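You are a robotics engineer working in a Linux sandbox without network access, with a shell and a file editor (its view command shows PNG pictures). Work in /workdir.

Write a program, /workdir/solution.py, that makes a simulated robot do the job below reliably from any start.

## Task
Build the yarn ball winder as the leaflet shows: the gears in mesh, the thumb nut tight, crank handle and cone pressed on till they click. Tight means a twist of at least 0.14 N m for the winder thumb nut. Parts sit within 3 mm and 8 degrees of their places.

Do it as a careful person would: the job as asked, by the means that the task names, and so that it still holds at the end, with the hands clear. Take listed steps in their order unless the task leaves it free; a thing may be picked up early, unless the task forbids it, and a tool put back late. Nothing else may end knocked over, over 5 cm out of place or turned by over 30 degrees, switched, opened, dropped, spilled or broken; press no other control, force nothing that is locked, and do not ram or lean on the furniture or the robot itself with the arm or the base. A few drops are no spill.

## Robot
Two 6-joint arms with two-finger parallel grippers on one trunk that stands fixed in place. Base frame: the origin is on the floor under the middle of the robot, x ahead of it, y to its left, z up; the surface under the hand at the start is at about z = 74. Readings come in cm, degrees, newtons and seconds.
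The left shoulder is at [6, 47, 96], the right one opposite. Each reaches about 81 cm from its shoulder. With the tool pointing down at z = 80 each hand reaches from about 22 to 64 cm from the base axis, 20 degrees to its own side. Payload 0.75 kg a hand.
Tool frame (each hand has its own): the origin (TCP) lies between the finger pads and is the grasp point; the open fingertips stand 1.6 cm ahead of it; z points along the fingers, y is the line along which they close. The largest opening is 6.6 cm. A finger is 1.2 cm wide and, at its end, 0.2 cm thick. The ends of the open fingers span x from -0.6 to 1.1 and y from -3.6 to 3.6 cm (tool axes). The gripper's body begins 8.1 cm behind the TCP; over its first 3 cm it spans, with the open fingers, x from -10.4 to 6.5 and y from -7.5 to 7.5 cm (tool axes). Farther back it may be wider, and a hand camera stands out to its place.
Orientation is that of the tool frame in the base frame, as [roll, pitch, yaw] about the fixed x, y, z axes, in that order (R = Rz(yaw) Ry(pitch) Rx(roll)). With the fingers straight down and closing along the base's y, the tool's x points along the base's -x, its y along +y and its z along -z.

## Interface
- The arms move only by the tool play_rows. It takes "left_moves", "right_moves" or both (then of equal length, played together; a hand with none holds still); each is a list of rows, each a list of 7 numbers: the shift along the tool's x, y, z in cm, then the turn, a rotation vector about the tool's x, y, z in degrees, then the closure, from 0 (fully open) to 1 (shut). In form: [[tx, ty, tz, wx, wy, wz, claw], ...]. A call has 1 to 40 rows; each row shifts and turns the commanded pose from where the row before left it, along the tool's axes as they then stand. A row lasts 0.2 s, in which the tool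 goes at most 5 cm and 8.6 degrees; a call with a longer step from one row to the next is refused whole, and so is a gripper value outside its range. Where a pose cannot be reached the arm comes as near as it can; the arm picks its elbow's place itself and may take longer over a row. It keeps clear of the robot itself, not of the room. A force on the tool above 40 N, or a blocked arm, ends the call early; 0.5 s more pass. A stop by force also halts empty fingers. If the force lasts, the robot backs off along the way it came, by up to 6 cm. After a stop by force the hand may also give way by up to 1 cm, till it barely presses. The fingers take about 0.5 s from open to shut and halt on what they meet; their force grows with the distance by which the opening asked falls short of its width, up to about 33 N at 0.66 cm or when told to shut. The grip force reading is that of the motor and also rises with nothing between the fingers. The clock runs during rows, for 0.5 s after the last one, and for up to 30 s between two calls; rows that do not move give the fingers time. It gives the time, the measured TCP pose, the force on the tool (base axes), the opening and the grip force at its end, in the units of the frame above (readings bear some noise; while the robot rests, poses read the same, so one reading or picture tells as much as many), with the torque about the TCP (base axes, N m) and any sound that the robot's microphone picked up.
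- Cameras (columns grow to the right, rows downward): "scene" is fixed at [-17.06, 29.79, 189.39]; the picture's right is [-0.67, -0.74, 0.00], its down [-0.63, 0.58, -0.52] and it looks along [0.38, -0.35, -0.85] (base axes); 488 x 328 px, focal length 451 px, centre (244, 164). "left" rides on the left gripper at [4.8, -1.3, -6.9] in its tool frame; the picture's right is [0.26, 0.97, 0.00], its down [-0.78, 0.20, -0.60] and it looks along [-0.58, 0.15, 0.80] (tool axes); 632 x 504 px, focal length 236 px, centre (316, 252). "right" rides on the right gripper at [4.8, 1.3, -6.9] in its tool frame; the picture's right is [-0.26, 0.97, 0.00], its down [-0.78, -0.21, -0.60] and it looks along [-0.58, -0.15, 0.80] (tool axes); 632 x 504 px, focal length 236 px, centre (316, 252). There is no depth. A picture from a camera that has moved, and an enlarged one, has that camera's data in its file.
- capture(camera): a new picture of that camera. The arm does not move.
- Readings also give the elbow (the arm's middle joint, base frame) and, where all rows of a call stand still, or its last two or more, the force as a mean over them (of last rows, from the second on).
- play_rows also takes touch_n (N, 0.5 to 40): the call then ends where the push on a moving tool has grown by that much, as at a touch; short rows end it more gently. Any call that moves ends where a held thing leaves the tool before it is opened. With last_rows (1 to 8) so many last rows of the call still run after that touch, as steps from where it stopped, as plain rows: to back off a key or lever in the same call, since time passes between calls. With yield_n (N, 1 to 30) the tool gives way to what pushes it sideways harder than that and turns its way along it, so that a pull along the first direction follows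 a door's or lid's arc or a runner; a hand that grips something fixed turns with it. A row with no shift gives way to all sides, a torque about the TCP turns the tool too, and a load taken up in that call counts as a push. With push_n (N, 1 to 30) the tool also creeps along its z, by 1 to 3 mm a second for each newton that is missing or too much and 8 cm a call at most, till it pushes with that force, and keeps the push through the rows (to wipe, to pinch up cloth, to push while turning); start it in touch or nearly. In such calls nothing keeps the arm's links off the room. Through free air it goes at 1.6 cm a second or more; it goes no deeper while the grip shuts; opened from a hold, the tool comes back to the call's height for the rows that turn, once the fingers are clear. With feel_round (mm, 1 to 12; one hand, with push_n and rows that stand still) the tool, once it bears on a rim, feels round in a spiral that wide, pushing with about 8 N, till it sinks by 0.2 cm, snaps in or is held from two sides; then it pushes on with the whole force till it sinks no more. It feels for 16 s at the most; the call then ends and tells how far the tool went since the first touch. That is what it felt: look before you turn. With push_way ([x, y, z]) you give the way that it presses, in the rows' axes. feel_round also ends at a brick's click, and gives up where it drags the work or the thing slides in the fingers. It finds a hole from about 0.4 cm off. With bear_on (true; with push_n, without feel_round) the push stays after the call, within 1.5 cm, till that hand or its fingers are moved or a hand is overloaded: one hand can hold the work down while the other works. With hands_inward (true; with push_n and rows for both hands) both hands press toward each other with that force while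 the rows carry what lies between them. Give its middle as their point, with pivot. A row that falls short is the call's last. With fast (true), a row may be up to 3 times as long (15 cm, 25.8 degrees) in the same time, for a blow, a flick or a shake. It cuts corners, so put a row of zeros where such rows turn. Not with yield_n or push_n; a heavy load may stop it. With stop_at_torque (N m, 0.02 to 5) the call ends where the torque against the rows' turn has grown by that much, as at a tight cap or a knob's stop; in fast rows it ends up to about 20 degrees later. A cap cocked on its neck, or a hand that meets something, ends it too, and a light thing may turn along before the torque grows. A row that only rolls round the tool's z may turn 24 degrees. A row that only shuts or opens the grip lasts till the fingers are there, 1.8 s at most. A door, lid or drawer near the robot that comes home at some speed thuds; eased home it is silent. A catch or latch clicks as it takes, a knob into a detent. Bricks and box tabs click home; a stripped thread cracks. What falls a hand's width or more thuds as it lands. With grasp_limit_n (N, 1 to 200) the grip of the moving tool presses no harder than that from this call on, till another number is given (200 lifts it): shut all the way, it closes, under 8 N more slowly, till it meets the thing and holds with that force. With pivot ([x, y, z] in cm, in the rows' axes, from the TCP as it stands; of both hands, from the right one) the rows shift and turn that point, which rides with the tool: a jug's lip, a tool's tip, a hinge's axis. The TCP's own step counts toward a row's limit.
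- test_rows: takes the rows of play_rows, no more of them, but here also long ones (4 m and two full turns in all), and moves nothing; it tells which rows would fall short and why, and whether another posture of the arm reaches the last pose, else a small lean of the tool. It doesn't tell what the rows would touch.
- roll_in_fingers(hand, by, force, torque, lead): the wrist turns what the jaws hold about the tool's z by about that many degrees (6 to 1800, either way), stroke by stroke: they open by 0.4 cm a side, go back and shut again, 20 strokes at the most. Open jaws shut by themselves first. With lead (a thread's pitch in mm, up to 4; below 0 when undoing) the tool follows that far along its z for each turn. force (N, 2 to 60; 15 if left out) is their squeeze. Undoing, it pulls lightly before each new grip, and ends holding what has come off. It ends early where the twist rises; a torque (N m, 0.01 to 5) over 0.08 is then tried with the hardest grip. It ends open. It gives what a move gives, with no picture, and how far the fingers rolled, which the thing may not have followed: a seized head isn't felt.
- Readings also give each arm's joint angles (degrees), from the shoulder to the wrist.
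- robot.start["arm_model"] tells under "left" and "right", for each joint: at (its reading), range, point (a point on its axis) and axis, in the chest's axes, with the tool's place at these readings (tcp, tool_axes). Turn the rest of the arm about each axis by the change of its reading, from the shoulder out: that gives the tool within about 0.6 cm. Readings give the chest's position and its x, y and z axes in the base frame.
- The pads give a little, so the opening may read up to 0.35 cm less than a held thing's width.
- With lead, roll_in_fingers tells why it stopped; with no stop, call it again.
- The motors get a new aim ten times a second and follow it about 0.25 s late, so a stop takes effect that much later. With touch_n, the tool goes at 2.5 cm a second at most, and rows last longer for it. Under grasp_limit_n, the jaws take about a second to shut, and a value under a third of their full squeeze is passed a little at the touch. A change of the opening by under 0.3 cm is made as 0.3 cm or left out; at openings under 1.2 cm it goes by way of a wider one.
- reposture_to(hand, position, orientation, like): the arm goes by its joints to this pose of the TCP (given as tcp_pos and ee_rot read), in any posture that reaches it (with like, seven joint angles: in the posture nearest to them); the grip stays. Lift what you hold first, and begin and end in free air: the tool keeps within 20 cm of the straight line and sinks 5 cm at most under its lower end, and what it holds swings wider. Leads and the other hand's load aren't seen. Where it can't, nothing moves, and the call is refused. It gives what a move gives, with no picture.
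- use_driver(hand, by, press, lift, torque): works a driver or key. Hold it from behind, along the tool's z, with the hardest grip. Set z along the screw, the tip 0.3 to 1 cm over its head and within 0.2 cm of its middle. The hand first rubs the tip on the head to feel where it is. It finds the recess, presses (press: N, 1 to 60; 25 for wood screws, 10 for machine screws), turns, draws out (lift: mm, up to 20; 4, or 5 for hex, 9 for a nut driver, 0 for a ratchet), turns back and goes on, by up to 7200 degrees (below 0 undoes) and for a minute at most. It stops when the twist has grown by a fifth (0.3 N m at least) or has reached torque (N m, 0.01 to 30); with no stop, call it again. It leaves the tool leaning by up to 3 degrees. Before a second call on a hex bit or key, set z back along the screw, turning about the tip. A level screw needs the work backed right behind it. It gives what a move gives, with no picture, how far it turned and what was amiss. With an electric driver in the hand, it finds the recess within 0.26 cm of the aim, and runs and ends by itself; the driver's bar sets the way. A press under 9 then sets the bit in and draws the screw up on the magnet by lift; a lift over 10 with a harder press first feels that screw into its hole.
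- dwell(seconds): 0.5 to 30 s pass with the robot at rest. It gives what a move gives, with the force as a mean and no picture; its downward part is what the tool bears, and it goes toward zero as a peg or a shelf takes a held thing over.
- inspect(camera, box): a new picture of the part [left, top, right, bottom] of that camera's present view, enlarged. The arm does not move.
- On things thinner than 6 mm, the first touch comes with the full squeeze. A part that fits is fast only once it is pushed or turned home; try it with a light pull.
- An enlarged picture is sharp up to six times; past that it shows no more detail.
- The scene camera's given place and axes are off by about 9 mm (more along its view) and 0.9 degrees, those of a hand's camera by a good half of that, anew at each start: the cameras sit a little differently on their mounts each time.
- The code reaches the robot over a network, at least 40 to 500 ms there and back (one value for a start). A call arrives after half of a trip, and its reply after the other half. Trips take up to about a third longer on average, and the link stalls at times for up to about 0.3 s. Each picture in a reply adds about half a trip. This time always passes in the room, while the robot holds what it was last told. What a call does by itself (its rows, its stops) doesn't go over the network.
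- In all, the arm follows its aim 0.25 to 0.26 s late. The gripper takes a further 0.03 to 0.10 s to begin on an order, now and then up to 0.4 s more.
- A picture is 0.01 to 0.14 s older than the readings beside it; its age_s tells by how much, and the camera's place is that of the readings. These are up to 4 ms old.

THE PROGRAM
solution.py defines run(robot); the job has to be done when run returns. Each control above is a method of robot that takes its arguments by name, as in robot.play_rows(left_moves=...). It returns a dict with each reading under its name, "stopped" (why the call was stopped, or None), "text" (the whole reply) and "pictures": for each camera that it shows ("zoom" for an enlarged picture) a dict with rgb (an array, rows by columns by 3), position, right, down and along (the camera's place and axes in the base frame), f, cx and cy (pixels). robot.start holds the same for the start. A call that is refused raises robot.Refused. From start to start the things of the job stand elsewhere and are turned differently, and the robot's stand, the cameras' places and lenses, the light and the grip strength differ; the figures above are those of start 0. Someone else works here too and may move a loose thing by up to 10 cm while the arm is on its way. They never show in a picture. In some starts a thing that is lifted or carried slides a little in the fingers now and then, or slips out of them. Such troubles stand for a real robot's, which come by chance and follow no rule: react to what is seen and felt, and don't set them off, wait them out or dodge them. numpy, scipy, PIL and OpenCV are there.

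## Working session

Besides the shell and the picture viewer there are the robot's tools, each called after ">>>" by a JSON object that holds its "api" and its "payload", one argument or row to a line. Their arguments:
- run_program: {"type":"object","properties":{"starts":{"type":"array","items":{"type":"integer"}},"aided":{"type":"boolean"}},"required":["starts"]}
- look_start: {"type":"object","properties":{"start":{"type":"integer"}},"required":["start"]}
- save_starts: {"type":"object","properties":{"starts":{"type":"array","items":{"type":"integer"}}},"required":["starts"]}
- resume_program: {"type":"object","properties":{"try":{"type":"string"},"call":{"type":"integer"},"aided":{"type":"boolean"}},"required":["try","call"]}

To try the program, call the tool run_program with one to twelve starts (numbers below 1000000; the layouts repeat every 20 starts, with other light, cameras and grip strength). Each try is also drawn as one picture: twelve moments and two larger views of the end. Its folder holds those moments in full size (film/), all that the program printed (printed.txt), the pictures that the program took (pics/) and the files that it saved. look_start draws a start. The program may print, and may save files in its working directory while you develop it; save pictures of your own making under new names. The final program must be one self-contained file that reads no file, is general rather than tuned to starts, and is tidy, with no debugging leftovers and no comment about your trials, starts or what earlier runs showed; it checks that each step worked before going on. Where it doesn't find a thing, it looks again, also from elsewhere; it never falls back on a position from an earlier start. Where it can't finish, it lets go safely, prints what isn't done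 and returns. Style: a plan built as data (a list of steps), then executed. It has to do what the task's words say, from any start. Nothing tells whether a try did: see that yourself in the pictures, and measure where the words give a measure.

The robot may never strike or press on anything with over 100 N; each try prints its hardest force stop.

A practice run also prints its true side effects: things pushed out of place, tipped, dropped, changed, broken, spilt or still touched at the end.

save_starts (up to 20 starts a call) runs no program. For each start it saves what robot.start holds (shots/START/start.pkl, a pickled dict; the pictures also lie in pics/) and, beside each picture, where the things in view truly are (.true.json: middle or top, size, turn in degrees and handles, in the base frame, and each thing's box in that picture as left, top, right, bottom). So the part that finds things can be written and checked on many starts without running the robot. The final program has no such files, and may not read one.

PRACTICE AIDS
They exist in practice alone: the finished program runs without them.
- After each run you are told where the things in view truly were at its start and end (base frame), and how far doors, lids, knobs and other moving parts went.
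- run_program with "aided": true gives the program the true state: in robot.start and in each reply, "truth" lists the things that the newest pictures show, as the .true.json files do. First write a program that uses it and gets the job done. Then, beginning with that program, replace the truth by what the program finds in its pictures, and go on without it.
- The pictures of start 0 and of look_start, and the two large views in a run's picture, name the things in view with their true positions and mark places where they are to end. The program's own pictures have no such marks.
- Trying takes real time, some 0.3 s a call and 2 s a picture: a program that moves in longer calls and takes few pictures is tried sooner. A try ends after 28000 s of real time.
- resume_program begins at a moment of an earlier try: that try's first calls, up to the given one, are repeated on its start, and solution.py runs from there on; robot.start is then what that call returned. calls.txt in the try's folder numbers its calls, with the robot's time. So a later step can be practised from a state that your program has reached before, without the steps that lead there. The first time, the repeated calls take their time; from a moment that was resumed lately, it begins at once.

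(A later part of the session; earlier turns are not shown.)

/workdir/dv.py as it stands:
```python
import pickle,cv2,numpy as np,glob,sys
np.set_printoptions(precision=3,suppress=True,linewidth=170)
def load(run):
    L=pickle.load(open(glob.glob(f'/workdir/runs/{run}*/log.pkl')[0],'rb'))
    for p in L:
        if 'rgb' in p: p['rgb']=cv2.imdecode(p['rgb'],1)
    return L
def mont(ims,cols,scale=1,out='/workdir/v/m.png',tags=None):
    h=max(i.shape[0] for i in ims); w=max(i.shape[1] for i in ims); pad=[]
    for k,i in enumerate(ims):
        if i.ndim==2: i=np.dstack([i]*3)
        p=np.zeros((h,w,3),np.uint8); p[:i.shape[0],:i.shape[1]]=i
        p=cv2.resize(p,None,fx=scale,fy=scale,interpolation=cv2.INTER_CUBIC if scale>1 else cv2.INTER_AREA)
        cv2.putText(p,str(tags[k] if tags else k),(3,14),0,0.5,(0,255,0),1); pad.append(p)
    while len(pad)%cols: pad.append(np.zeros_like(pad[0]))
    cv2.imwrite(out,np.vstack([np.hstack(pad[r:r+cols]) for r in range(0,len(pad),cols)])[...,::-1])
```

View /workdir/v/m.png

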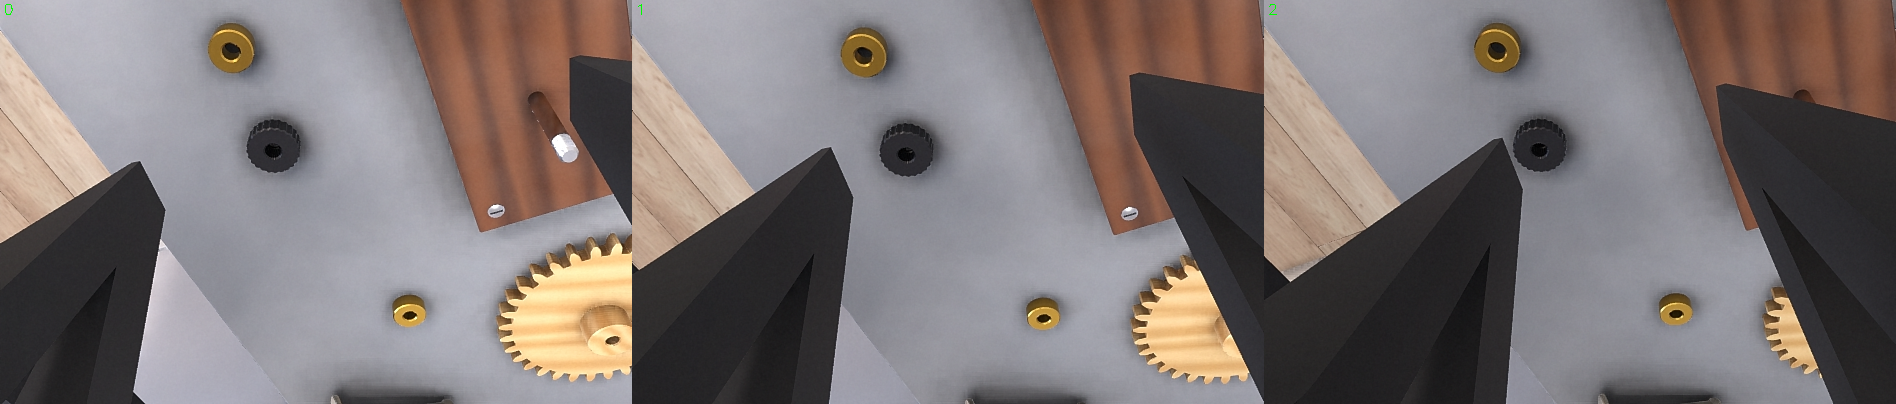

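```bash
cd /workdir && ls && wc -l src/*.py *.py && cat src/kin.py
```

```text
armfit.py
base1.pkl
base2.pkl
calib.py
dv.py
mont.py
parts0.py
pics
runs
shots
solution.py
src
start0
t1.py
t2.py
t3.py
t4.py
t5.py
t6.py
t7.py
tab.py
v
   13 src/e1.py
   24 src/e2.py
   22 src/e3.py
   86 src/kin.py
   73 src/shape.py
   29 armfit.py
   88 calib.py
   16 dv.py
   13 mont.py
   46 parts0.py
  108 solution.py
   15 t1.py
   17 t2.py
    6 t3.py
   11 t4.py
   23 t5.py
    4 t6.py
   34 t7.py
   10 tab.py
  638 total
import numpy as np, time, pickle
import cv2
from scipy.spatial.transform import Rotation as Ro
D=np.pi/180
def rx(a): c,s=np.cos(a),np.sin(a); return np.array([[1,0,0],[0,c,-s],[0,s,c]])
def ry(a): c,s=np.cos(a),np.sin(a); return np.array([[c,0,s],[0,1,0],[-s,0,c]])
def rz(a): c,s=np.cos(a),np.sin(a); return np.array([[c,-s,0],[s,c,0],[0,0,1]])
def T(R=np.eye(3),p=(0,0,0)):
    M=np.eye(4); M[:3,:3]=R; M[:3,3]=p; return M
def inv(M): return T(M[:3,:3].T,-M[:3,:3].T@M[:3,3])
def rv(R): return Ro.from_matrix(R).as_rotvec()
def rm(v): return cv2.Rodrigues(np.asarray(v,float))[0]
def wrap(a): return (a+np.pi)%(2*np.pi)-np.pi
L1,L2,L3,BEND=30.585,30.0,19.98,11.227*D
LO=np.array([-175,-104,2,-175,-105,-175])*D; HI=np.array([175,70,178,175,126,175])*D
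SH={'left':np.array([6,47,96.]),'right':np.array([6,-47,96.])}
SG={'left':np.array([-1,1,1,-1,1,-1.]),'right':np.ones(6)}
def fk(h,q):
    A=rz(q[0]); e=SH[h]+L1*(A@ry(q[1]+BEND))[:,2]; F=A@ry(q[1]+q[2]); w=e+L2*F[:,2]
    R=F@rz(q[3])@ry(q[4])@rz(q[5]); return T(R,w+L3*R[:,2])
def ik(h,M,near=None):
    w=M[:3,3]-L3*M[:3,2]-SH[h]; az=np.arctan2(w[1],w[0]); d=np.linalg.norm(w)
    if d>=L1+L2: return None
    a=np.arctan2(np.hypot(w[0],w[1]),w[2])-np.arccos((L1**2+d*d-L2**2)/(2*L1*d))-BEND
    b=np.arccos((d*d-L1**2-L2**2)/(2*L1*L2))+BEND
    W=(rz(az)@ry(a+b)).T@M[:3,:3]
    p=np.arccos(np.clip(W[2,2],-1,1)); r=np.arctan2(W[1,2],W[0,2]); t=np.arctan2(W[2,1],-W[2,0])
    qs=[np.array([az,a,b,r,p,t]),np.array([az,a,b,wrap(r+np.pi),-p,wrap(t+np.pi)])]
    if near is None: return qs[0]
    return min(qs,key=lambda q:np.abs(q-near)[3:].sum())
def ok(q,m=0): return q is not None and (q>LO+m).all() and (q<HI-m).all()
def readpose(r,h): return T(Ro.from_euler('xyz',r[h+'_ee_rot'],degrees=True).as_matrix(),r[h+'_tcp_pos'])
def readq(r,h): return np.delete(np.array(r[h+'_joint angles']),2)*D*SG[h]
def campose(p): return T(np.array([p['right'],p['down'],p['along']]).T,p['position'])
def rows_of(poses,claw):
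    out=[]
    for A,B in zip(poses,poses[1:]):
        d=inv(A)@B; out.append([*map(float,d[:3,3]),*map(float,rv(d[:3,:3])/D),float(claw)])
    return out
class Bot:
    def __init__(s,robot):
        s.rb=robot; s.r=dict(robot.start); s.claw={h:0. for h in SH}
        s.cmd={h:readpose(s.r,h) for h in SH}; s.qc={h:ik(h,s.cmd[h],readq(s.r,h)) for h in SH}; s.log=[]
    def play(s,paths,**kw):
        rows={h:rows_of([s.cmd[h]]+p,s.claw[h]) for h,p in paths.items()}
        n=max(map(len,rows.values()))
        for h in rows: rows[h]+=[[0]*6+[float(s.claw[h])]]*(n-len(rows[h]))
        for i in range(0,n,40):
            s.r=s.rb.play_rows(**{h+'_moves':rows[h][i:i+40] for h in rows},**kw)
            if s.r['stopped']: print('STOP',s.r['stopped']); break
        for h,p in paths.items():
            s.cmd[h]=p[-1]; s.qc[h]=ik(h,p[-1],s.qc[h])
        return s.r
    def jpath(s,h,q,q0=None):
        q0=s.qc[h] if q0 is None else q0
        for n in range(1,200):
            P=[fk(h,q0+(q-q0)*k/n) for k in range(n+1)]
            R=np.array(rows_of(P,0))
            if np.linalg.norm(R[:,:3],axis=1).max()<4 and np.linalg.norm(R[:,3:6],axis=1).max()<8.3: return P[1:]
    def goq(s,**qs): return s.play({h:s.jpath(h,q) for h,q in qs.items()})
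    def go(s,**Ms): return s.goq(**{h:ik(h,M,s.qc[h]) for h,M in Ms.items()})
    def snap(s,cam,box=None,tag=''):
        r=s.rb.capture(camera=cam) if box is None else s.rb.inspect(camera=cam,box=[float(b) for b in box])
        p=dict(r['pictures'][cam if box is None else 'zoom']); p['cam']=cam; p['tag']=tag
        p['read']={k:v for k,v in s.r.items() if k not in('pictures','text','arm_model')}; p['truth']=r.get('truth')
        p['qc']={h:s.qc[h] for h in SH}
        s.log.append(p); return p
    def save(s):
        pickle.dump([{**p,'rgb':cv2.imencode('.png',p['rgb'])[1]} if 'rgb' in p else p for p in s.log],open('log.pkl','wb'))
def tool(p,yaw=0,tilt=0,roll=0):
    return T(rz(yaw*D)@ry(np.pi-tilt*D)@rz(roll*D),p)
def proj(p,X):
    c=(np.atleast_2d(X)-p['position'])@campose(p)[:3,:3]
    return c[:,:2]/c[:,2:]*p['f']+[p['cx'],p['cy']]
def viewpose(b,h,X,dist,yaw,tilt,row=120):
    Tc=inv(readpose(b.rb.start,h))@campose(b.rb.start['pictures'][h])
    M=tool([0,0,0],yaw,tilt); C=M@Tc; d=np.array([0,(row-252)/235.7,1]); d=C[:3,:3]@d/np.linalg.norm(d)
    M[:3,3]=np.array(X)-d*dist-C[:3,3]; return M
def zbox(u,z):
    w=np.array([316,252])/z; u=np.clip(u,w+.01,[632,504]-w-.01); return [*(u-w),*(u+w)]
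def truth(r,name): return [t for t in r['truth'] if t['name']==name]

def run(robot):
    b=Bot(robot)
    try: main(b,robot)
    finally: b.save()
```

```bash
cd /workdir && cat src/shape.py calib.py parts0.py armfit.py
```

```text
from scipy.spatial import ConvexHull
def apply(M,P): return np.asarray(P,float)@M[:3,:3].T+M[:3,3]
def unit(v): return v/np.linalg.norm(v,axis=-1,keepdims=True)
def circle(r,z,n,at=(0,0)):
    a=np.arange(n)*2*np.pi/n
    return np.c_[at[0]+r*np.cos(a),at[1]+r*np.sin(a),np.full(n,z)]
class Shape:
    def __init__(s,hulls=True): s.corners=[]; s.planes=[]; s.P=np.zeros((0,3)); s.Tn=np.zeros((0,3)); s.sides=np.zeros((0,6)); s.hulls=hulls
    def solid(s,V):
        s.corners.append(np.array(V,float))
        if s.hulls: s.planes.append(np.unique(ConvexHull(V).equations.round(5),axis=0))
        return s
    def edge(s,P,Tn): s.P=np.r_[s.P,P]; s.Tn=np.r_[s.Tn,unit(Tn)]; return s
    def ring(s,r,z,at=(0,0),n=36):
        P=circle(r,z,n,at); return s.edge(P,np.roll(P,-1,0)-np.roll(P,1,0))
    def line(s,a,b,n):
        a,b=np.array(a,float),np.array(b,float); return s.edge(a+(b-a)*((np.arange(n)+.5)/n)[:,None],np.tile(b-a,(n,1)))
    def lathe(s,prof,at=(0,0),n=6):
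        for (r0,z0),(r1,z1) in zip(prof,prof[1:]):
            if z1>z0+1e-6:
                s.solid(np.r_[circle(r0,z0,16,at),circle(r1,z1,16,at)])
                if n: s.sides=np.r_[s.sides,[[*at,r0+(r1-r0)*t,z0+(z1-z0)*t,(r1-r0)/(z1-z0),k] for t in (np.arange(n)+.5)/n for k in(-1,1)]]
        return s
    def rect(s,x,y,z,n,at=(0,0)):
        V=[[at[0]+i*x,at[1]+j*y,z] for i,j in((-1,-1),(1,-1),(1,1),(-1,1))]
        for k in range(4): s.line(V[k],V[k-1],n[k%2])
        return s
    def box(s,x,y,z0,z1,at=(0,0)):
        return s.solid([[at[0]+i*x,at[1]+j*y,z] for i in(-1,1) for j in(-1,1) for z in(z0,z1)])
    def teeth(s,count,prof,z,n=1):
        for k in range(count):
            R=rz(2*np.pi*k/count)
            for side in(-1,1):
                V=np.array([[r,side*w,z] for r,w in prof])@R.T
                for a,b in zip(V,V[1:]): s.line(a,b,n)
            s.edge([R@[prof[-1][0],0,z]],R[:,1:2].T)
        return s
    def contour(s,eye):
        c,r,z,k,side=s.sides[:,:2],*s.sides[:,2:].T
        v=eye[:2]-c; d=np.linalg.norm(v,axis=1); cs=(r+k*(eye[2]-z))/d
        a=np.arctan2(v[:,1],v[:,0])+side*np.arccos(np.clip(cs,-1,1)); e=np.c_[np.cos(a),np.sin(a)]
        return np.r_[s.P,np.c_[c+e*r[:,None],z]],np.r_[s.Tn,unit(np.c_[e*k[:,None],np.ones(len(k))])],np.r_[np.ones(len(s.P),bool),abs(cs)<1]
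    def hides(s,P,eye,margin=-0.01):
        hid=np.zeros(len(P),bool)
        for E in s.planes:
            a=P@E[:,:3].T+E[:,3]-margin; b=E[:,:3]@eye+E[:,3]-margin
            with np.errstate(all='ignore'): t=a/(a-b)
            t0=np.where((a>0)&(b<0),t,0).max(1); t1=np.where((a<0)&(b>0),t,1).min(1)
            hid|=(t0<t1)&~((a>0)&(b>0)).any(1)
        return hid
def pix(p,C):
    return C[:,:2]/np.maximum(C[:,2:],1e-3)*p['f']+[p['cx'],p['cy']]
def pixn(p,C,Tn):
    u=pix(p,C); t=pix(p,C+1e-3*Tn)-u+1e-12
    return u,unit(np.c_[-t[:,1],t[:,0]])
def smooth(p):
    if 'sm' not in p: p['sm']=cv2.GaussianBlur(np.sqrt(p['rgb'].astype(np.float32)+4),(0,0),0.8)
    return p['sm']
def sample(img,U):
    U=U.astype(np.float32)-0.5
    return cv2.remap(img,U[...,0],U[...,1],cv2.INTER_LINEAR,borderMode=cv2.BORDER_REPLICATE)
def edges_near(p,u,n,sigma):
    R=int(np.ceil(2.5*sigma))+2; s=np.arange(-R,R+1); t=np.c_[n[:,1],-n[:,0]]
    line=u[:,None]+s[None,:,None]*n[:,None]
    prof=sum(sample(smooth(p),line+k*t[:,None]) for k in(-1.5,0,1.5))/3
    g=np.linalg.norm(prof[:,2:]-prof[:,:-2],axis=2)
    a,b,c=g[:,:-2],g[:,1:-1],g[:,2:]
    off=s[2:-2]+np.clip(0.5*(a-c)/np.minimum(a-2*b+c,-1e-6),-.5,.5)
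    st=b*b/(b*b+0.8**2)*((b>=a)&(b>c))
    w=st*np.exp(-0.5*(off/sigma)**2); k=w.argmax(1); i=np.arange(len(u))
    return off[i,k],st[i,k]
def inside(p,u,m=3):
    h,w=p['rgb'].shape[:2]; return (u[:,0]>m)&(u[:,0]<w-m)&(u[:,1]>m)&(u[:,1]<h-m)
from dv import *
exec(open('src/kin.py').read()); exec(open('src/shape.py').read())
from scipy.optimize import least_squares
def base(d,hulls=True):
    s=Shape(hulls).box(d['L'],d['W'],0,d['H']).rect(d['L'],d['W'],d['H'],(14,30)).rect(d['L'],d['W'],0,(8,16))
    for i in(-1,1):
        for j in(-1,1): s.ring(d['sr'],d['H']+0.02,(i*d['sx'],j*d['sy']),12)
    s.rect(d['mw'],d['ml'],d['H'],(4,3),(d['mx'],0))
    s.lathe([(d['ar'],d['H']),(d['ar'],d['h1']-.15)],(d['a1'],0),10).ring(d['tr1'],d['h1'],(d['a1'],0),12).ring(d['ar'],d['H'],(d['a1'],0),12)
    s.lathe([(d['ar'],d['H']),(d['ar'],d['h2']-1.3)],(d['a2'],0),10).ring(d['tr2'],d['h2'],(d['a2'],0),12).ring(d['ar'],d['H'],(d['a2'],0),12)
    s.lathe([(d['thr'],d['h2']-1.2),(d['thr'],d['h2']-.15)],(d['a2'],0),4)
    return s
def fingers(w):
    s=Shape()
    for k in(-1,1):
        s.solid([[x,k*(w/2+y),z] for x,y,z in[(-.8,-.2,1.9),(.8,-.2,1.9),(-.8,.4,1.9),(.8,.4,1.9),(-2.6,-.2,-4.2),(2.6,-.2,-4.2),(-2.6,2.3,-4.2),(2.6,2.3,-4.2),(2.4,2.5,-9),(-2.4,2.5,-9),(2.4,-.2,-9),(-2.4,-.2,-9)]])
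    return s
def fingerhid(p,C):
    h=p['cam']; Tc=inv(readpose(p['read'],h))@campose(p)
    return fingers(p['read'][h+'_gripper_width']).hides(apply(Tc,C),Tc[:3,3])
def visible(p,s,M,occ=()):
    eye=inv(M)[:3,3]; P,Tn,v=s.contour(eye); C=apply(M,P)
    v&=(C[:,2]>1)&inside(p,pix(p,C))&~s.hides(P,eye)
    if p['cam']!='scene': v&=~fingerhid(p,C)
    for o,Mo in occ: v&=~o.hides(apply(inv(Mo),C),inv(Mo)[:3,3])
    return C,Tn@M[:3,:3].T,v
def shift_search(p,u,n,R):
    g=smooth(p); g=cv2.GaussianBlur(g,(0,0),1.2); gx=cv2.Sobel(g,-1,1,0)/4; gy=cv2.Sobel(g,-1,0,1)/4
    pad=R+4; gx,gy=[np.pad(a,((pad,pad),(pad,pad),(0,0))) for a in(gx,gy)]
    S=0
    for (x,y),(a,b) in zip(u.astype(int)+pad,n):
        e=np.linalg.norm(a*gx[y-R:y+R+1,x-R:x+R+1]+b*gy[y-R:y+R+1,x-R:x+R+1],axis=2); S=S+e*e/(e*e+.5)
    k=np.unravel_index(S.argmax(),S.shape); return np.array([k[1]-R,k[0]-R]),S.max()/len(u)
def twist(x,c): R=rm(x[3:]); return T(R,c-R@c+x[:3])
def fit1(p,s,M,sigmas=(6,4,3,2,1.5,1,1),prior=(1,.05)):
    for sg in sigmas:
        C,Tn,v=visible(p,s,M); C,Tn=C[v],Tn[v]; u,n=pixn(p,C,Tn); off,st=edges_near(p,u,n,sg)
        c=C.mean(0); Ju=np.c_[n,-(n*C[:,:2]).sum(1)/C[:,2]]*p['f']/C[:,2:]; J=np.c_[Ju,np.cross(C-c,Ju)]; x=np.zeros(6)
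        for _ in range(5):
            w=st/(1+((off-J@x)/(sg*.5))**2)**2
            x=np.linalg.solve(J.T*w@J+np.diag(1/np.repeat(prior,3)**2),J.T*w@off)
        M=twist(x,c)@M
    return M,(st*(abs(off)<1)).mean()
def coarse(p,s,M,R=40,rolls=(-6,-3,0,3,6)):
    best=(-1,)
    for a in rolls:
        M1=twist(np.r_[0,0,0,unit(M[:3,3])*a*D],M[:3,3])@M
        C,Tn,v=visible(p,s,M1); u,n=pixn(p,C[v],Tn[v]); d,sc=shift_search(p,u,n,R)
        if sc>best[0]:
            a0=unit(C[v].mean(0)); a1=unit(np.r_[a0[:2]/a0[2]+d/p['f'],1]); best=(sc,T(rm(np.cross(a0,a1)))@M1)
    return best[1]
def draw(p,s,M,k=1,img=None,col=(0,255,0)):
    img=cv2.resize(p['rgb'],None,fx=k,fy=k,interpolation=cv2.INTER_CUBIC) if img is None else img
    C,Tn,v=visible(p,s,M)
    for u in pix(p,C[v]): cv2.circle(img,tuple((((u*k)-.5)*16).astype(int)),12,col,-1,cv2.LINE_AA,4)
    return img
def bundle(make,d,free,views,sigmas=(2,1.5,1,1),verbose=True):
    # views: list of [pictures, M]
    for sg in sigmas:
        s=make(d); ss=[make({**d,k:d[k]+1e-3},False) for k in free]; nf=len(free); blocks=[]
        for pics,M,*_ in views:
            Js=[];offs=[];sts=[];c=M[:3,3]
            for p in pics:
                C,Tn,v=visible(p,s,M)
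                if v.sum()<3: continue
                u,n=pixn(p,C[v],Tn[v]); off,st=edges_near(p,u,n,sg); Cv=C[v]
                Ju=np.c_[n,-(n*Cv[:,:2]).sum(1)/Cv[:,2]]*p['f']/Cv[:,2:]
                Jd=[((apply(M,o.contour(inv(M)[:3,3])[0])[v]-Cv)*Ju).sum(1)/1e-3 for o in ss]
                Js.append(np.c_[np.array(Jd).T.reshape(len(Cv),nf),Ju,np.cross(Cv-c,Ju)]); offs.append(off); sts.append(st)
            blocks.append((np.vstack(Js),np.concatenate(offs),np.concatenate(sts)))
        x=np.zeros(nf+6*len(views))
        for _ in range(6):
            H=np.diag(np.r_[np.full(nf,1/.2**2),np.tile([1,1,1,100,100,100],len(views))]); g=np.zeros(len(x)); rs=[]
            for i,(J,off,st) in enumerate(blocks):
                ix=np.r_[np.arange(nf),nf+6*i+np.arange(6)]; r=off-J@x[ix]; w=st/(1+(r/(sg*.6))**2)**2
                if len(views[i])>2:
                    M,M0=views[i][1],views[i][2]; up=views[i][3]; e=np.r_[M0[:3,3]-M[:3,3],np.cross(M[:3,2],M0[:3,2])]; I=np.zeros((6,6))
                    I[:3,:3]=np.outer(up,up)*(.4/.04)**2
                    I[3:,3:]=((np.eye(3)-np.outer(up,up)) if abs(M0[:3,2]@up)>.9 else np.outer(unit(np.cross(up,M0[:3,2])),unit(np.cross(up,M0[:3,2])))*.02)*(.4/.003)**2
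                    H[np.ix_(ix[nf:],ix[nf:])]+=I; g[ix[nf:]]+=I@e
                H[np.ix_(ix,ix)]+=J.T*w@J; g[ix]+=J.T*w@off; rs.append(abs(r[st>.5]))
            x=np.linalg.solve(H,g)
        d={**d,**{k:d[k]+x[i] for i,k in enumerate(free)}}
        for i,vw in enumerate(views): vw[1]=twist(x[nf+6*i:nf+6*i+6],vw[1][:3,3])@vw[1]
    if verbose:
        sd=np.sqrt(np.diag(np.linalg.inv(H)))*.4
        print('med res',np.median(np.concatenate(rs)).round(3),' '.join(f'{k}={d[k]:.3f}({sd[i]:.3f})' for i,k in enumerate(free)))
    return d
def spacer(d,hulls=True):
    R,H,c=d['R'],d['H'],d['c']
    return Shape(hulls).lathe([(R,c),(R,H-c),(R-c,H)],n=4).ring(R,c).ring(R,H-c).ring(R-c,H).ring(d['r'],H,n=24).ring(d['r2'],H-d['c2'],n=24)
def nut(d,hulls=True):
    R,H=d['R'],d['H']
    return Shape(hulls).lathe([(R,0),(R,H)],n=5).ring(R,0.05,n=48).ring(d['Rt'],H,n=48).ring(d['r'],H,n=24)
def small(d,hulls=True):
    s=Shape(hulls).lathe([(d['r0']-.1,0),(d['r0']-.1,d['t'])],n=0).teeth(14,[(d['r0'],d['w0']),(2.6,d['w3']),(2.85,d['w1']),(d['R'],d['w2'])],d['t'])
    s.lathe([(d['rc'],d['t']),(d['rc'],d['hc']),(d['rs'],d['hc']),(d['rs'],d['H']-d['c']),(d['rt'],d['H'])],n=4)
    return s.ring(d['rc'],d['hc']).ring(d['rc'],d['t']).ring(d['rs'],d['hc'],n=24).ring(d['rt'],d['H']).ring(d['rs'],d['H']-d['c'])
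def large(d,hulls=True):
    s=Shape(hulls).lathe([(d['r0']-.1,0),(d['r0']-.1,d['t'])],n=0).teeth(32,[(d['r0'],d['w0']),(6.2,d['w3']),(6.45,d['w1']),(d['R'],d['w2'])],d['t'])
    s.lathe([(d['rc'],d['t']),(d['rc'],d['hc'])],n=6).ring(d['rc'],d['hc']).ring(d['rc'],d['t']).ring(d['rh'],d['hc'],n=16)
    at=(d['px'],d['py'])
    s.lathe([(d['rw'],d['t']),(d['rw'],d['hw']),(d['rp'],d['hw']),(d['rp'],d['H']-.1)],at,n=4).ring(d['rw'],d['hw'],at,20).ring(d['rp']-.08,d['H'],at,8)
    return s
def crank(d,hulls=True):
    prof=[(d['r0'],0),(d['r1'],d['z1']),(d['r2'],d['z2']),(d['r3'],d['H'])]
    return Shape(hulls).lathe(prof,n=12).ring(d['r0'],0).ring(d['r1'],d['z1']).ring(d['r3'],d['H']).ring(d['rb'],0,n=16)
def cone(d,hulls=True):
    prof=[(d['R'],0),(d['R'],d['t']),(d['r1'],d['t']),(d['r2'],d['z2']),(d['r3'],d['z3']),(d['r4'],d['z4']),(d['r4'],d['z5']),(d['r5'],d['H'])]
    return Shape(hulls).lathe(prof,n=8).ring(d['R'],0,n=60).ring(d['R'],d['t'],n=60).ring(d['r1'],d['t']).ring(d['r2'],d['z2']).ring(d['r5'],d['H']).ring(d['rb'],0)

def knurl(s,r,a,z):
    t=(np.arange(96)+.5)*2*np.pi/96; f=lambda t:np.c_[(r+a*np.cos(24*t))*np.cos(t),(r+a*np.cos(24*t))*np.sin(t),0*t+z]
    return s.edge(f(t),f(t+1e-3)-f(t))
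def nut(d,hulls=True):
    R,H,a=d['R'],d['H'],d['a']
    s=Shape(hulls).lathe([(R-a,.08),(R-a,H-.08)],n=0).ring(d['r'],H,n=24)
    knurl(s,R,a,d['c']); knurl(s,R,a,H-d['c']); knurl(s,d['Rt'],a,H)
    return s
def nut(d,hulls=True):
    R,H,a=d['R'],d['H'],d['a']
    s=Shape(hulls).lathe([(R-a,d['z0']),(R-a,d['z1'])],n=0).ring(d['r'],H,n=24)
    knurl(s,R,a,d['z0']); knurl(s,R,a,d['z1']); knurl(s,d['Rt'],a,H)
    return s
def guide(d,hulls=True):
    x,y,z0,z1=d['x'],d['y'],d['z0'],d['z1']
    s=Shape(hulls).box(x,y,z0,z1).rect(x,y,z1,(5,5)).rect(x,y,z0,(5,5))
    for i in(-1,1):
        for j in(-1,1): s.line([i*x,j*y,z0],[i*x,j*y,z1],16)
    return s
def holder(d,hulls=True):
    s=guide(d,hulls); at=(d['hx'],0)
    s.box(6,d['W'],-.2,d['z0']-.01,at).rect(6,d['W'],d['z0'],(10,20),at).rect(6,d['W'],d['zb'],(6,10),at)
    return s.lathe([(d['pr'],d['z0']),(d['pr'],d['pz'])],(d['px'],0),4)
exec(open('calib.py').read())
def frames(h,q):
    A=rz(q[0]); e=SH[h]+L1*(A@ry(q[1]+BEND))[:,2]; F=A@ry(q[1]+q[2]); w=e+L2*F[:,2]
    G=F@rz(q[3]); R=G@ry(q[4])@rz(q[5])
    return np.array([SH[h],SH[h],e,w,w,w]),np.array([[0,0,1],A[:,1],A[:,1],F[:,2],G[:,1],R[:,2]]),R
def grav(h,q):
    P,A,R=frames(h,q); e,w=P[2],P[3]; g=np.array([0,0,-9.81])
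    ms=[(0.8,P[0]+.65*(e-P[0]),1),(0.32,e+.35*(w-e),2),(0.41,e+.85*(w-e),3),(.11,w+5*R[:,2],4),(0.62,w+R@[-1.0,0,10.5],5)]
    t=np.zeros(6)
    for m,c,k in ms: t[:k+1]+=(A[:k+1]*np.cross((c-P[:k+1])/100,m*g)).sum(1)
    return t
def err6(A,B): return np.r_[A[:3,3]-B[:3,3],rv(A[:3,:3]@B[:3,:3].T)/D]
def armfit(data,h,mode,show=True):
    qs=[ik(h,readpose(p['read'],h),readq(p['read'],h)) for p,M in data]; tg=[grav(h,q) for q in qs]
    Tc=inv(readpose(data[0][0]['read'],h))@campose(data[0][0]); W=campose(data[0][0])@data[0][1]
    def res(x):
        B=T(rz(x[2]),[x[0],x[1],74]); out=[]
        for (p,M),q,t in zip(data,qs,tg):
            dq=x[3:9]*D
            if 'c' in mode: dq=dq+x[15:21]*D*t
            if 'p' in mode: dq=dq+x[21:27]*D*np.tanh(t/.05)
            C=fk(h,q+dq)@Tc@T(rm(x[12:15]*D),x[9:12]); Ct=B@inv(M*[1,1,1,1]); Ct[:3,3]=B[:3,3]+(Ct[:3,3]-B[:3,3])*(1+x[27])
            out.append(err6(C,Ct))
        return np.array(out)
    x0=np.zeros(28); x0[:3]=[*W[:2,3],np.arctan2(W[1,0],W[0,0])]
    r=least_squares(lambda x:np.r_[(res(x)/[.05,.05,.05,.15,.15,.15]).ravel(),x[3:9]/2,x[9:12]/.5,x[12:15]/.7,x[15:27]/3,x[27]/.01],x0,loss='soft_l1')
    x=r.x; e=res(x)
    print(mode,'rms',np.sqrt((e**2).mean(0)),'\n base',x[:3],'off',x[3:9],'cam',x[9:15],'\n comp',x[15:21],'play',x[21:27],'scale',x[27])
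    return x,e,qs,tg
```

View /workdir/start0/pics/000_scene.png

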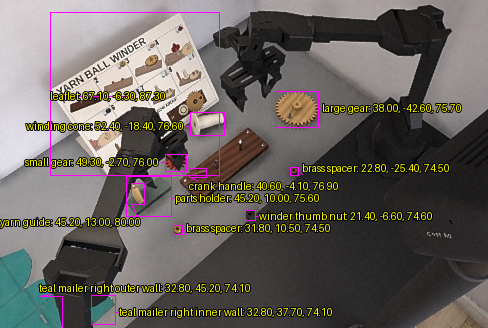

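View /workdir/start0/pics/000_right.png

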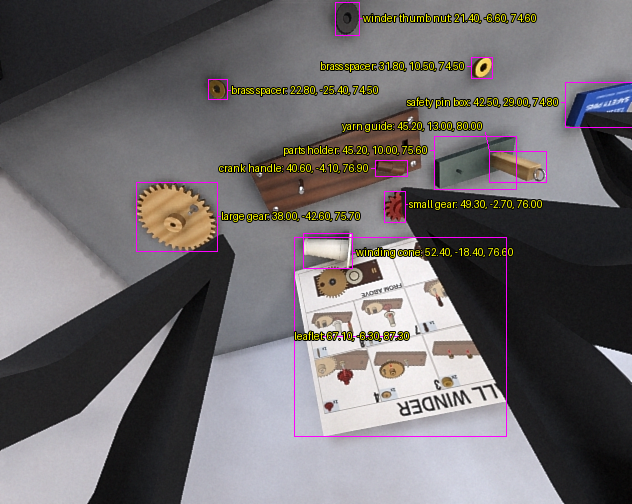

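```bash
cd /workdir && cat t5.py t7.py dv.py src/e1.py src/e2.py src/e3.py tab.py; ls runs shots shots/0 shots/0/pics
```

```text
exec(open('armfit.py').read()); exec(open('parts0.py').read())
L7=load('007'); L8=load('008')
d,vs=pickle.load(open('base2.pkl','rb')); Lb=[p for p in L7 if p['tag']=='base']; data=[(Lb[i],M) for i,M in vs if i not in(5,6)]
x,*_=armfit(data,'right','')
def truecam(p):
    Tc=inv(readpose(p['read'],'right'))@campose(p); q=ik('right',readpose(p['read'],'right'),readq(p['read'],'right'))
    return fk('right',q+x[3:9]*D)@Tc@T(rm(x[12:15]*D),x[9:12])
def go(L,name,make,d,fixed,W,phases=(0,),k=None):
    ps=[p for p in L if p['tag']==name]; views=[]; s=make(d)
    for a,b in zip(ps[::2],ps[1::2]):
        best=(-1,)
        for ph in phases:
            M=coarse(b,s,inv(truecam(b))@twist(np.r_[0,0,0,0,0,ph*D],apply(W,[0,0,d['H']/2]))@W,70,(0,)); M,sc=fit1(b,s,M,(8,6,4,3,2),(.03,.002))
            if sc>best[0]: best=(sc,M,ph)
        views.append([[b],best[1],inv(truecam(b))@W,truecam(b)[2,:3]]); print(name,best[0],best[2],(truecam(b)@best[1])[:3,3])
    d=bundle(make,d,[k for k in d if k not in fixed],views,(6,5,4,3,2,1.5,1.5,1))
    for v in views: Wv=truecam(v[0][0])@v[1]; print('   ',Wv[:3,3],Wv[:3,2])
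    out=[]
    for v in views[:3]:
        im=draw(v[0][0],make(d),v[1],2); c=pix(v[0][0],apply(v[1],[[0,0,d['H']/3]]))[0]*2; c=np.clip(c,280,[1264-280,1008-280]).astype(int); out.append(im[c[1]-280:c[1]+280,c[0]-280:c[0]+280])
    return out
def lying(c,yaw,tilt,H): 
    R=rz(yaw*D)@rx(tilt*D); return T(R,np.array(c)-R[:,2]*H/2)
exec(open('t5.py').read())
ps=[p for p in L8 if p['tag']=='finger' and p['f']>240 and p['cam']=='right']
Tc=inv(readpose(ps[0]['read'],'right'))@campose(ps[0]); print(Tc); Tt=Tc@T(rm(x[12:15]*D),x[9:12]); print(Tt)
def tri(us):
    # us: list of (pic, pixel, side) -> point (x, yoff, z)
    def f(v): return np.concatenate([pix(p,apply(inv(Tt),[[v[0],k*(p['read']['right_gripper_width']/2+v[1]),v[2]]]))[0]-u for p,u,k in us])
    r=least_squares(f,[0,0,1.6]); print(r.x,r.fun.round(1))
a,b=ps[0],ps[2]
tri([(a,(139,262),-1),(a,(570,158),1),(b,(870-632,239),-1),(b,(1085-632,186),1)])
tri([(a,(165,309),-1),(a,(570,214),1),(b,(890-632,290),-1),(b,(1092-632,242),1)])
tri([(a,(133,264),-1),(a,(578,156),1),(b,(863-632,241),-1),(b,(1093-632,184),1)])
def fing(d,w):
    s=Shape(False)
    for k in(-1,1):
        A=np.array([d['xa'],k*(w/2+d['yi']),d['z']]); B=np.array([d['xb'],k*(w/2+d['yi']),d['z']]); O=np.array([d['xa'],k*(w/2+d['yo']),d['z']])
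        s.line(A,B,8).line(B,B+2.5*np.array([d['bx'],k*d['by'],-1]),16).line(O,O+2.5*np.array([d['ox'],k*d['oy'],-1]),16)
    return s
d=dict(xa=.6,xb=-.6,yi=-.08,yo=.05,z=1.6,bx=-.2,by=.02,ox=.2,oy=.35); keys=list(d)
r=least_squares(lambda v:0*v,[0.])
import itertools
def pts(d,p): s=fing(d,p['read']['right_gripper_width']); M=inv(Tt); return pixn(p,apply(M,s.P),s.Tn@M[:3,:3].T)
for sg in(14,12,10,8,6,4,3,2,1.5,1):
    obs=[]
    for p in ps[:4]:
        u,n=pts(d,p); off,st=edges_near(p,u,n,sg); obs.append((u+off[:,None]*n,n,st*inside(p,u)))
    f=lambda v:np.concatenate([((pts(dict(zip(keys,v)),p)[0]-u)*n).sum(1)*st for p,(u,n,st) in zip(ps,obs)])
    r=least_squares(f,list(d.values()),loss='cauchy',f_scale=sg/2); d=dict(zip(keys,r.x))
print({k:round(float(v),3) for k,v in d.items()},np.median(abs(r.fun)))
ims=[]
for p in ps[:3]:
    im=p['rgb'].copy()
    for u in pts(d,p)[0]: cv2.circle(im,tuple(u.astype(int)),1,(0,255,0),-1)
    ims.append(im[100:])
mont(ims,3,1)
import pickle,cv2,numpy as np,glob,sys
np.set_printoptions(precision=3,suppress=True,linewidth=170)
def load(run):
    L=pickle.load(open(glob.glob(f'/workdir/runs/{run}*/log.pkl')[0],'rb'))
    for p in L:
        if 'rgb' in p: p['rgb']=cv2.imdecode(p['rgb'],1)
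    return L
def mont(ims,cols,scale=1,out='/workdir/v/m.png',tags=None):
    h=max(i.shape[0] for i in ims); w=max(i.shape[1] for i in ims); pad=[]
    for k,i in enumerate(ims):
        if i.ndim==2: i=np.dstack([i]*3)
        p=np.zeros((h,w,3),np.uint8); p[:i.shape[0],:i.shape[1]]=i
        p=cv2.resize(p,None,fx=scale,fy=scale,interpolation=cv2.INTER_CUBIC if scale>1 else cv2.INTER_AREA)
        cv2.putText(p,str(tags[k] if tags else k),(3,14),0,0.5,(0,255,0),1); pad.append(p)
    while len(pad)%cols: pad.append(np.zeros_like(pad[0]))
    cv2.imwrite(out,np.vstack([np.hstack(pad[r:r+cols]) for r in range(0,len(pad),cols)])[...,::-1])
def run(robot):
    b=Bot(robot)
    b.claw={'left':1,'right':1}
    b.go(left=tool([24,22,108],-30,0),right=tool([24,-40,108],0,0))
    b.snap('scene'); b.snap('left'); b.snap('right')
    b.go(left=tool([38,24,108],-20,10),right=tool([42,-40,108],0,10))
    b.snap('left'); b.snap('right')
    b.go(left=tool([30,30,108],-20,0),right=tool([26,-12,108],20,0))
    b.snap('right')
    b.go(right=tool([43,-14,108],20,10))
    b.snap('right')
    for h in SH: print(h,readq(b.r,h)/D,b.qc[h]/D,fk(h,readq(b.r,h))[:3,3],b.r[h+'_tcp_pos'])
    b.save()
def main(b,robot):
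    st=robot.start
    b.go(left=tool([25,25,108],-30,0),right=tool([35,-25,105],0,0))
    X=np.array([46,-14,76.])
    rng=np.random.default_rng(0)
    for k in range(26):
        for _ in range(200):
            yaw=rng.uniform(-70,130) if k%4 else rng.uniform(-170,170); tilt=rng.uniform(-25,45)
            M=viewpose(b,'right',X,rng.uniform(17,30),yaw,tilt,rng.uniform(100,150)); M=M@T(rx(rng.uniform(-15,15)*D))
            q=ik('right',M,b.qc['right'])
            if ok(q,8*D) and M[2,3]>88 and M[0,3]<54 and q[4]>20*D and q[2]>25*D: break
        b.go(right=M); b.play({'right':[M]*2}); b.snap('right',tag='base')
    for name,z in (('brass spacer',4),('winder thumb nut',3.5),('small gear',2.2),('crank handle',2.5),('large gear',1.5),('winding cone',1.5)):
        X=np.array(truth(st,name)[0]['centre'])
        for yaw,tilt in((30,0),(60,35),(-20,25)):
            M=viewpose(b,'right',X,17 if z>2 else 20,yaw,tilt)
            if not ok(ik('right',M,b.qc['right'])) or M[2,3]<83: print('skip',name,yaw,M[2,3]); continue
            up=M.copy(); up[2,3]=max(92,M[2,3]); cur=b.cmd['right'].copy(); cur[2,3]=max(92,cur[2,3])
            b.go(right=cur); b.go(right=up); b.go(right=M)
            p=b.snap('right',tag=name); b.snap('right',zbox(proj(p,X)[0],z),tag=name)
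    b.go(right=tool([35,-30,100],0,0))
    X=np.array(truth(st,'yarn guide')[0]['centre'])
    for yaw,tilt in((-30,30),(-70,45),(0,45)):
        b.go(left=viewpose(b,'left',X,22,yaw,tilt)); p=b.snap('left',tag='guide'); b.snap('left',zbox(proj(p,X)[0],2),tag='guide')
def main(b,robot):
    st=robot.start
    b.go(left=tool([25,25,108],-30,0),right=tool([35,-25,105],0,0))
    for name,z in (('crank handle',2.5),('large gear',1.6),('winding cone',1.7)):
        X=np.array(truth(st,name)[0]['centre'])
        for yaw,tilt in((30,10),(60,35),(-20,25),(0,55),(90,40),(-70,40)):
            M=viewpose(b,'right',X,17 if z>2 else 22,yaw,tilt,130)
            up=M.copy(); up[2,3]=max(92,M[2,3]); cur=b.cmd['right'].copy(); cur[2,3]=max(92,cur[2,3])
            if not ok(ik('right',M,b.qc['right'])) or not ok(ik('right',up,b.qc['right'])) or M[2,3]<83 or (M@[0,0,-15,1])[0]<24: print('skip',name,yaw,M[2,3]); continue
            b.go(right=cur); b.go(right=up); b.go(right=M)
            p=b.snap('right',tag=name); b.snap('right',zbox(proj(p,X)[0],z),tag=name)
    cur=b.cmd['right'].copy(); cur[2,3]=max(95,cur[2,3]); b.go(right=cur)
    b.go(right=tool([38,-8,98],0,0))
    X=np.array(truth(st,'yarn guide')[0]['centre'])
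    for yaw,tilt in((-30,30),(-70,45),(0,45)):
        b.go(left=viewpose(b,'left',X,22,yaw,tilt)); p=b.snap('left',tag='guide'); b.snap('left',zbox(proj(p,X)[0],2),tag='guide')
    b.go(left=viewpose(b,'left',[38,-8,103],26,-60,60,140))
    for roll in (0,30,75,120):
        b.go(right=tool([38,-8,98],30,0,roll)); b.snap('left',tag='hand'); b.snap('left',zbox([316,130],2),tag='hand')
    for c in (0,0.3,0.5,0.7,1):
        b.claw={'left':c,'right':c}; b.play({h:[b.cmd[h]] for h in SH})
        for h in SH: b.snap(h,tag='finger'); b.snap(h,zbox([316,230],2.5),tag='finger')
import json,pickle,numpy as np
for s in range(20):
    d={}
    for c in ('scene','left','right'):
        for t in json.load(open(f'shots/{s}/pics/000_{c}.true.json'))['things']:
            if 'size' in t: d[(t['name'],tuple(t['centre']))]=t
    st=pickle.load(open(f'shots/{s}/start.pkl','rb'))
    print('==',s,st['left_tcp_pos'],st['right_tcp_pos'],st['chest position'], st['pictures']['scene']['position'], st['pictures']['scene']['f'],st['pictures']['left']['f'],st['pictures']['right']['f'])
    for k,t in sorted(d.items()):
        print('   ',t['name'].ljust(20),t['centre'],t['size'],t['yaw'],t['tilt'])
runs:
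002_start1
003_start19
004_start19
005_start2
005_start5
006_start13
007_start13
008_start13

shots:
0
1
10
11
12
13
14
15
16
17
18
19
2
3
4
5
6
7
8
9

shots/0:
pics
start.pkl

shots/0/pics:
000_left.json
000_left.png
000_left.true.json
000_right.json
000_right.png
000_right.true.json
000_scene.json
000_scene.png
000_scene.true.json
```

```bash
cd /workdir && cat > t8.py <<'E'
from dv import *
L8=load('008')
ps=[p for p in L8 if p['tag']=='finger']
print([(p['cam'],round(p['f']),p['read'][p['cam']+'_gripper_width']) for p in ps])
g=lambda im:(255*(im/255.)**.5).astype(np.uint8)
mont([g(ps[i]['rgb']) for i in (2,3,10,11,18,19)],2,1)
E
python t8.py
```

```text
[('left', 236, 6.6), ('left', 589, 6.6), ('right', 236, 6.6), ('right', 589, 6.6), ('left', 236, 4.6), ('left', 589, 4.6), ('right', 236, 4.6), ('right', 589, 4.6), ('left', 236, 3.3), ('left', 589, 3.3), ('right', 236, 3.3), ('right', 589, 3.3), ('left', 236, 2.0), ('left', 589, 2.0), ('right', 236, 2.0), ('right', 589, 2.0), ('left', 236, 0.0), ('left', 589, 0.0), ('right', 236, 0.0), ('right', 589, 0.0)]
```

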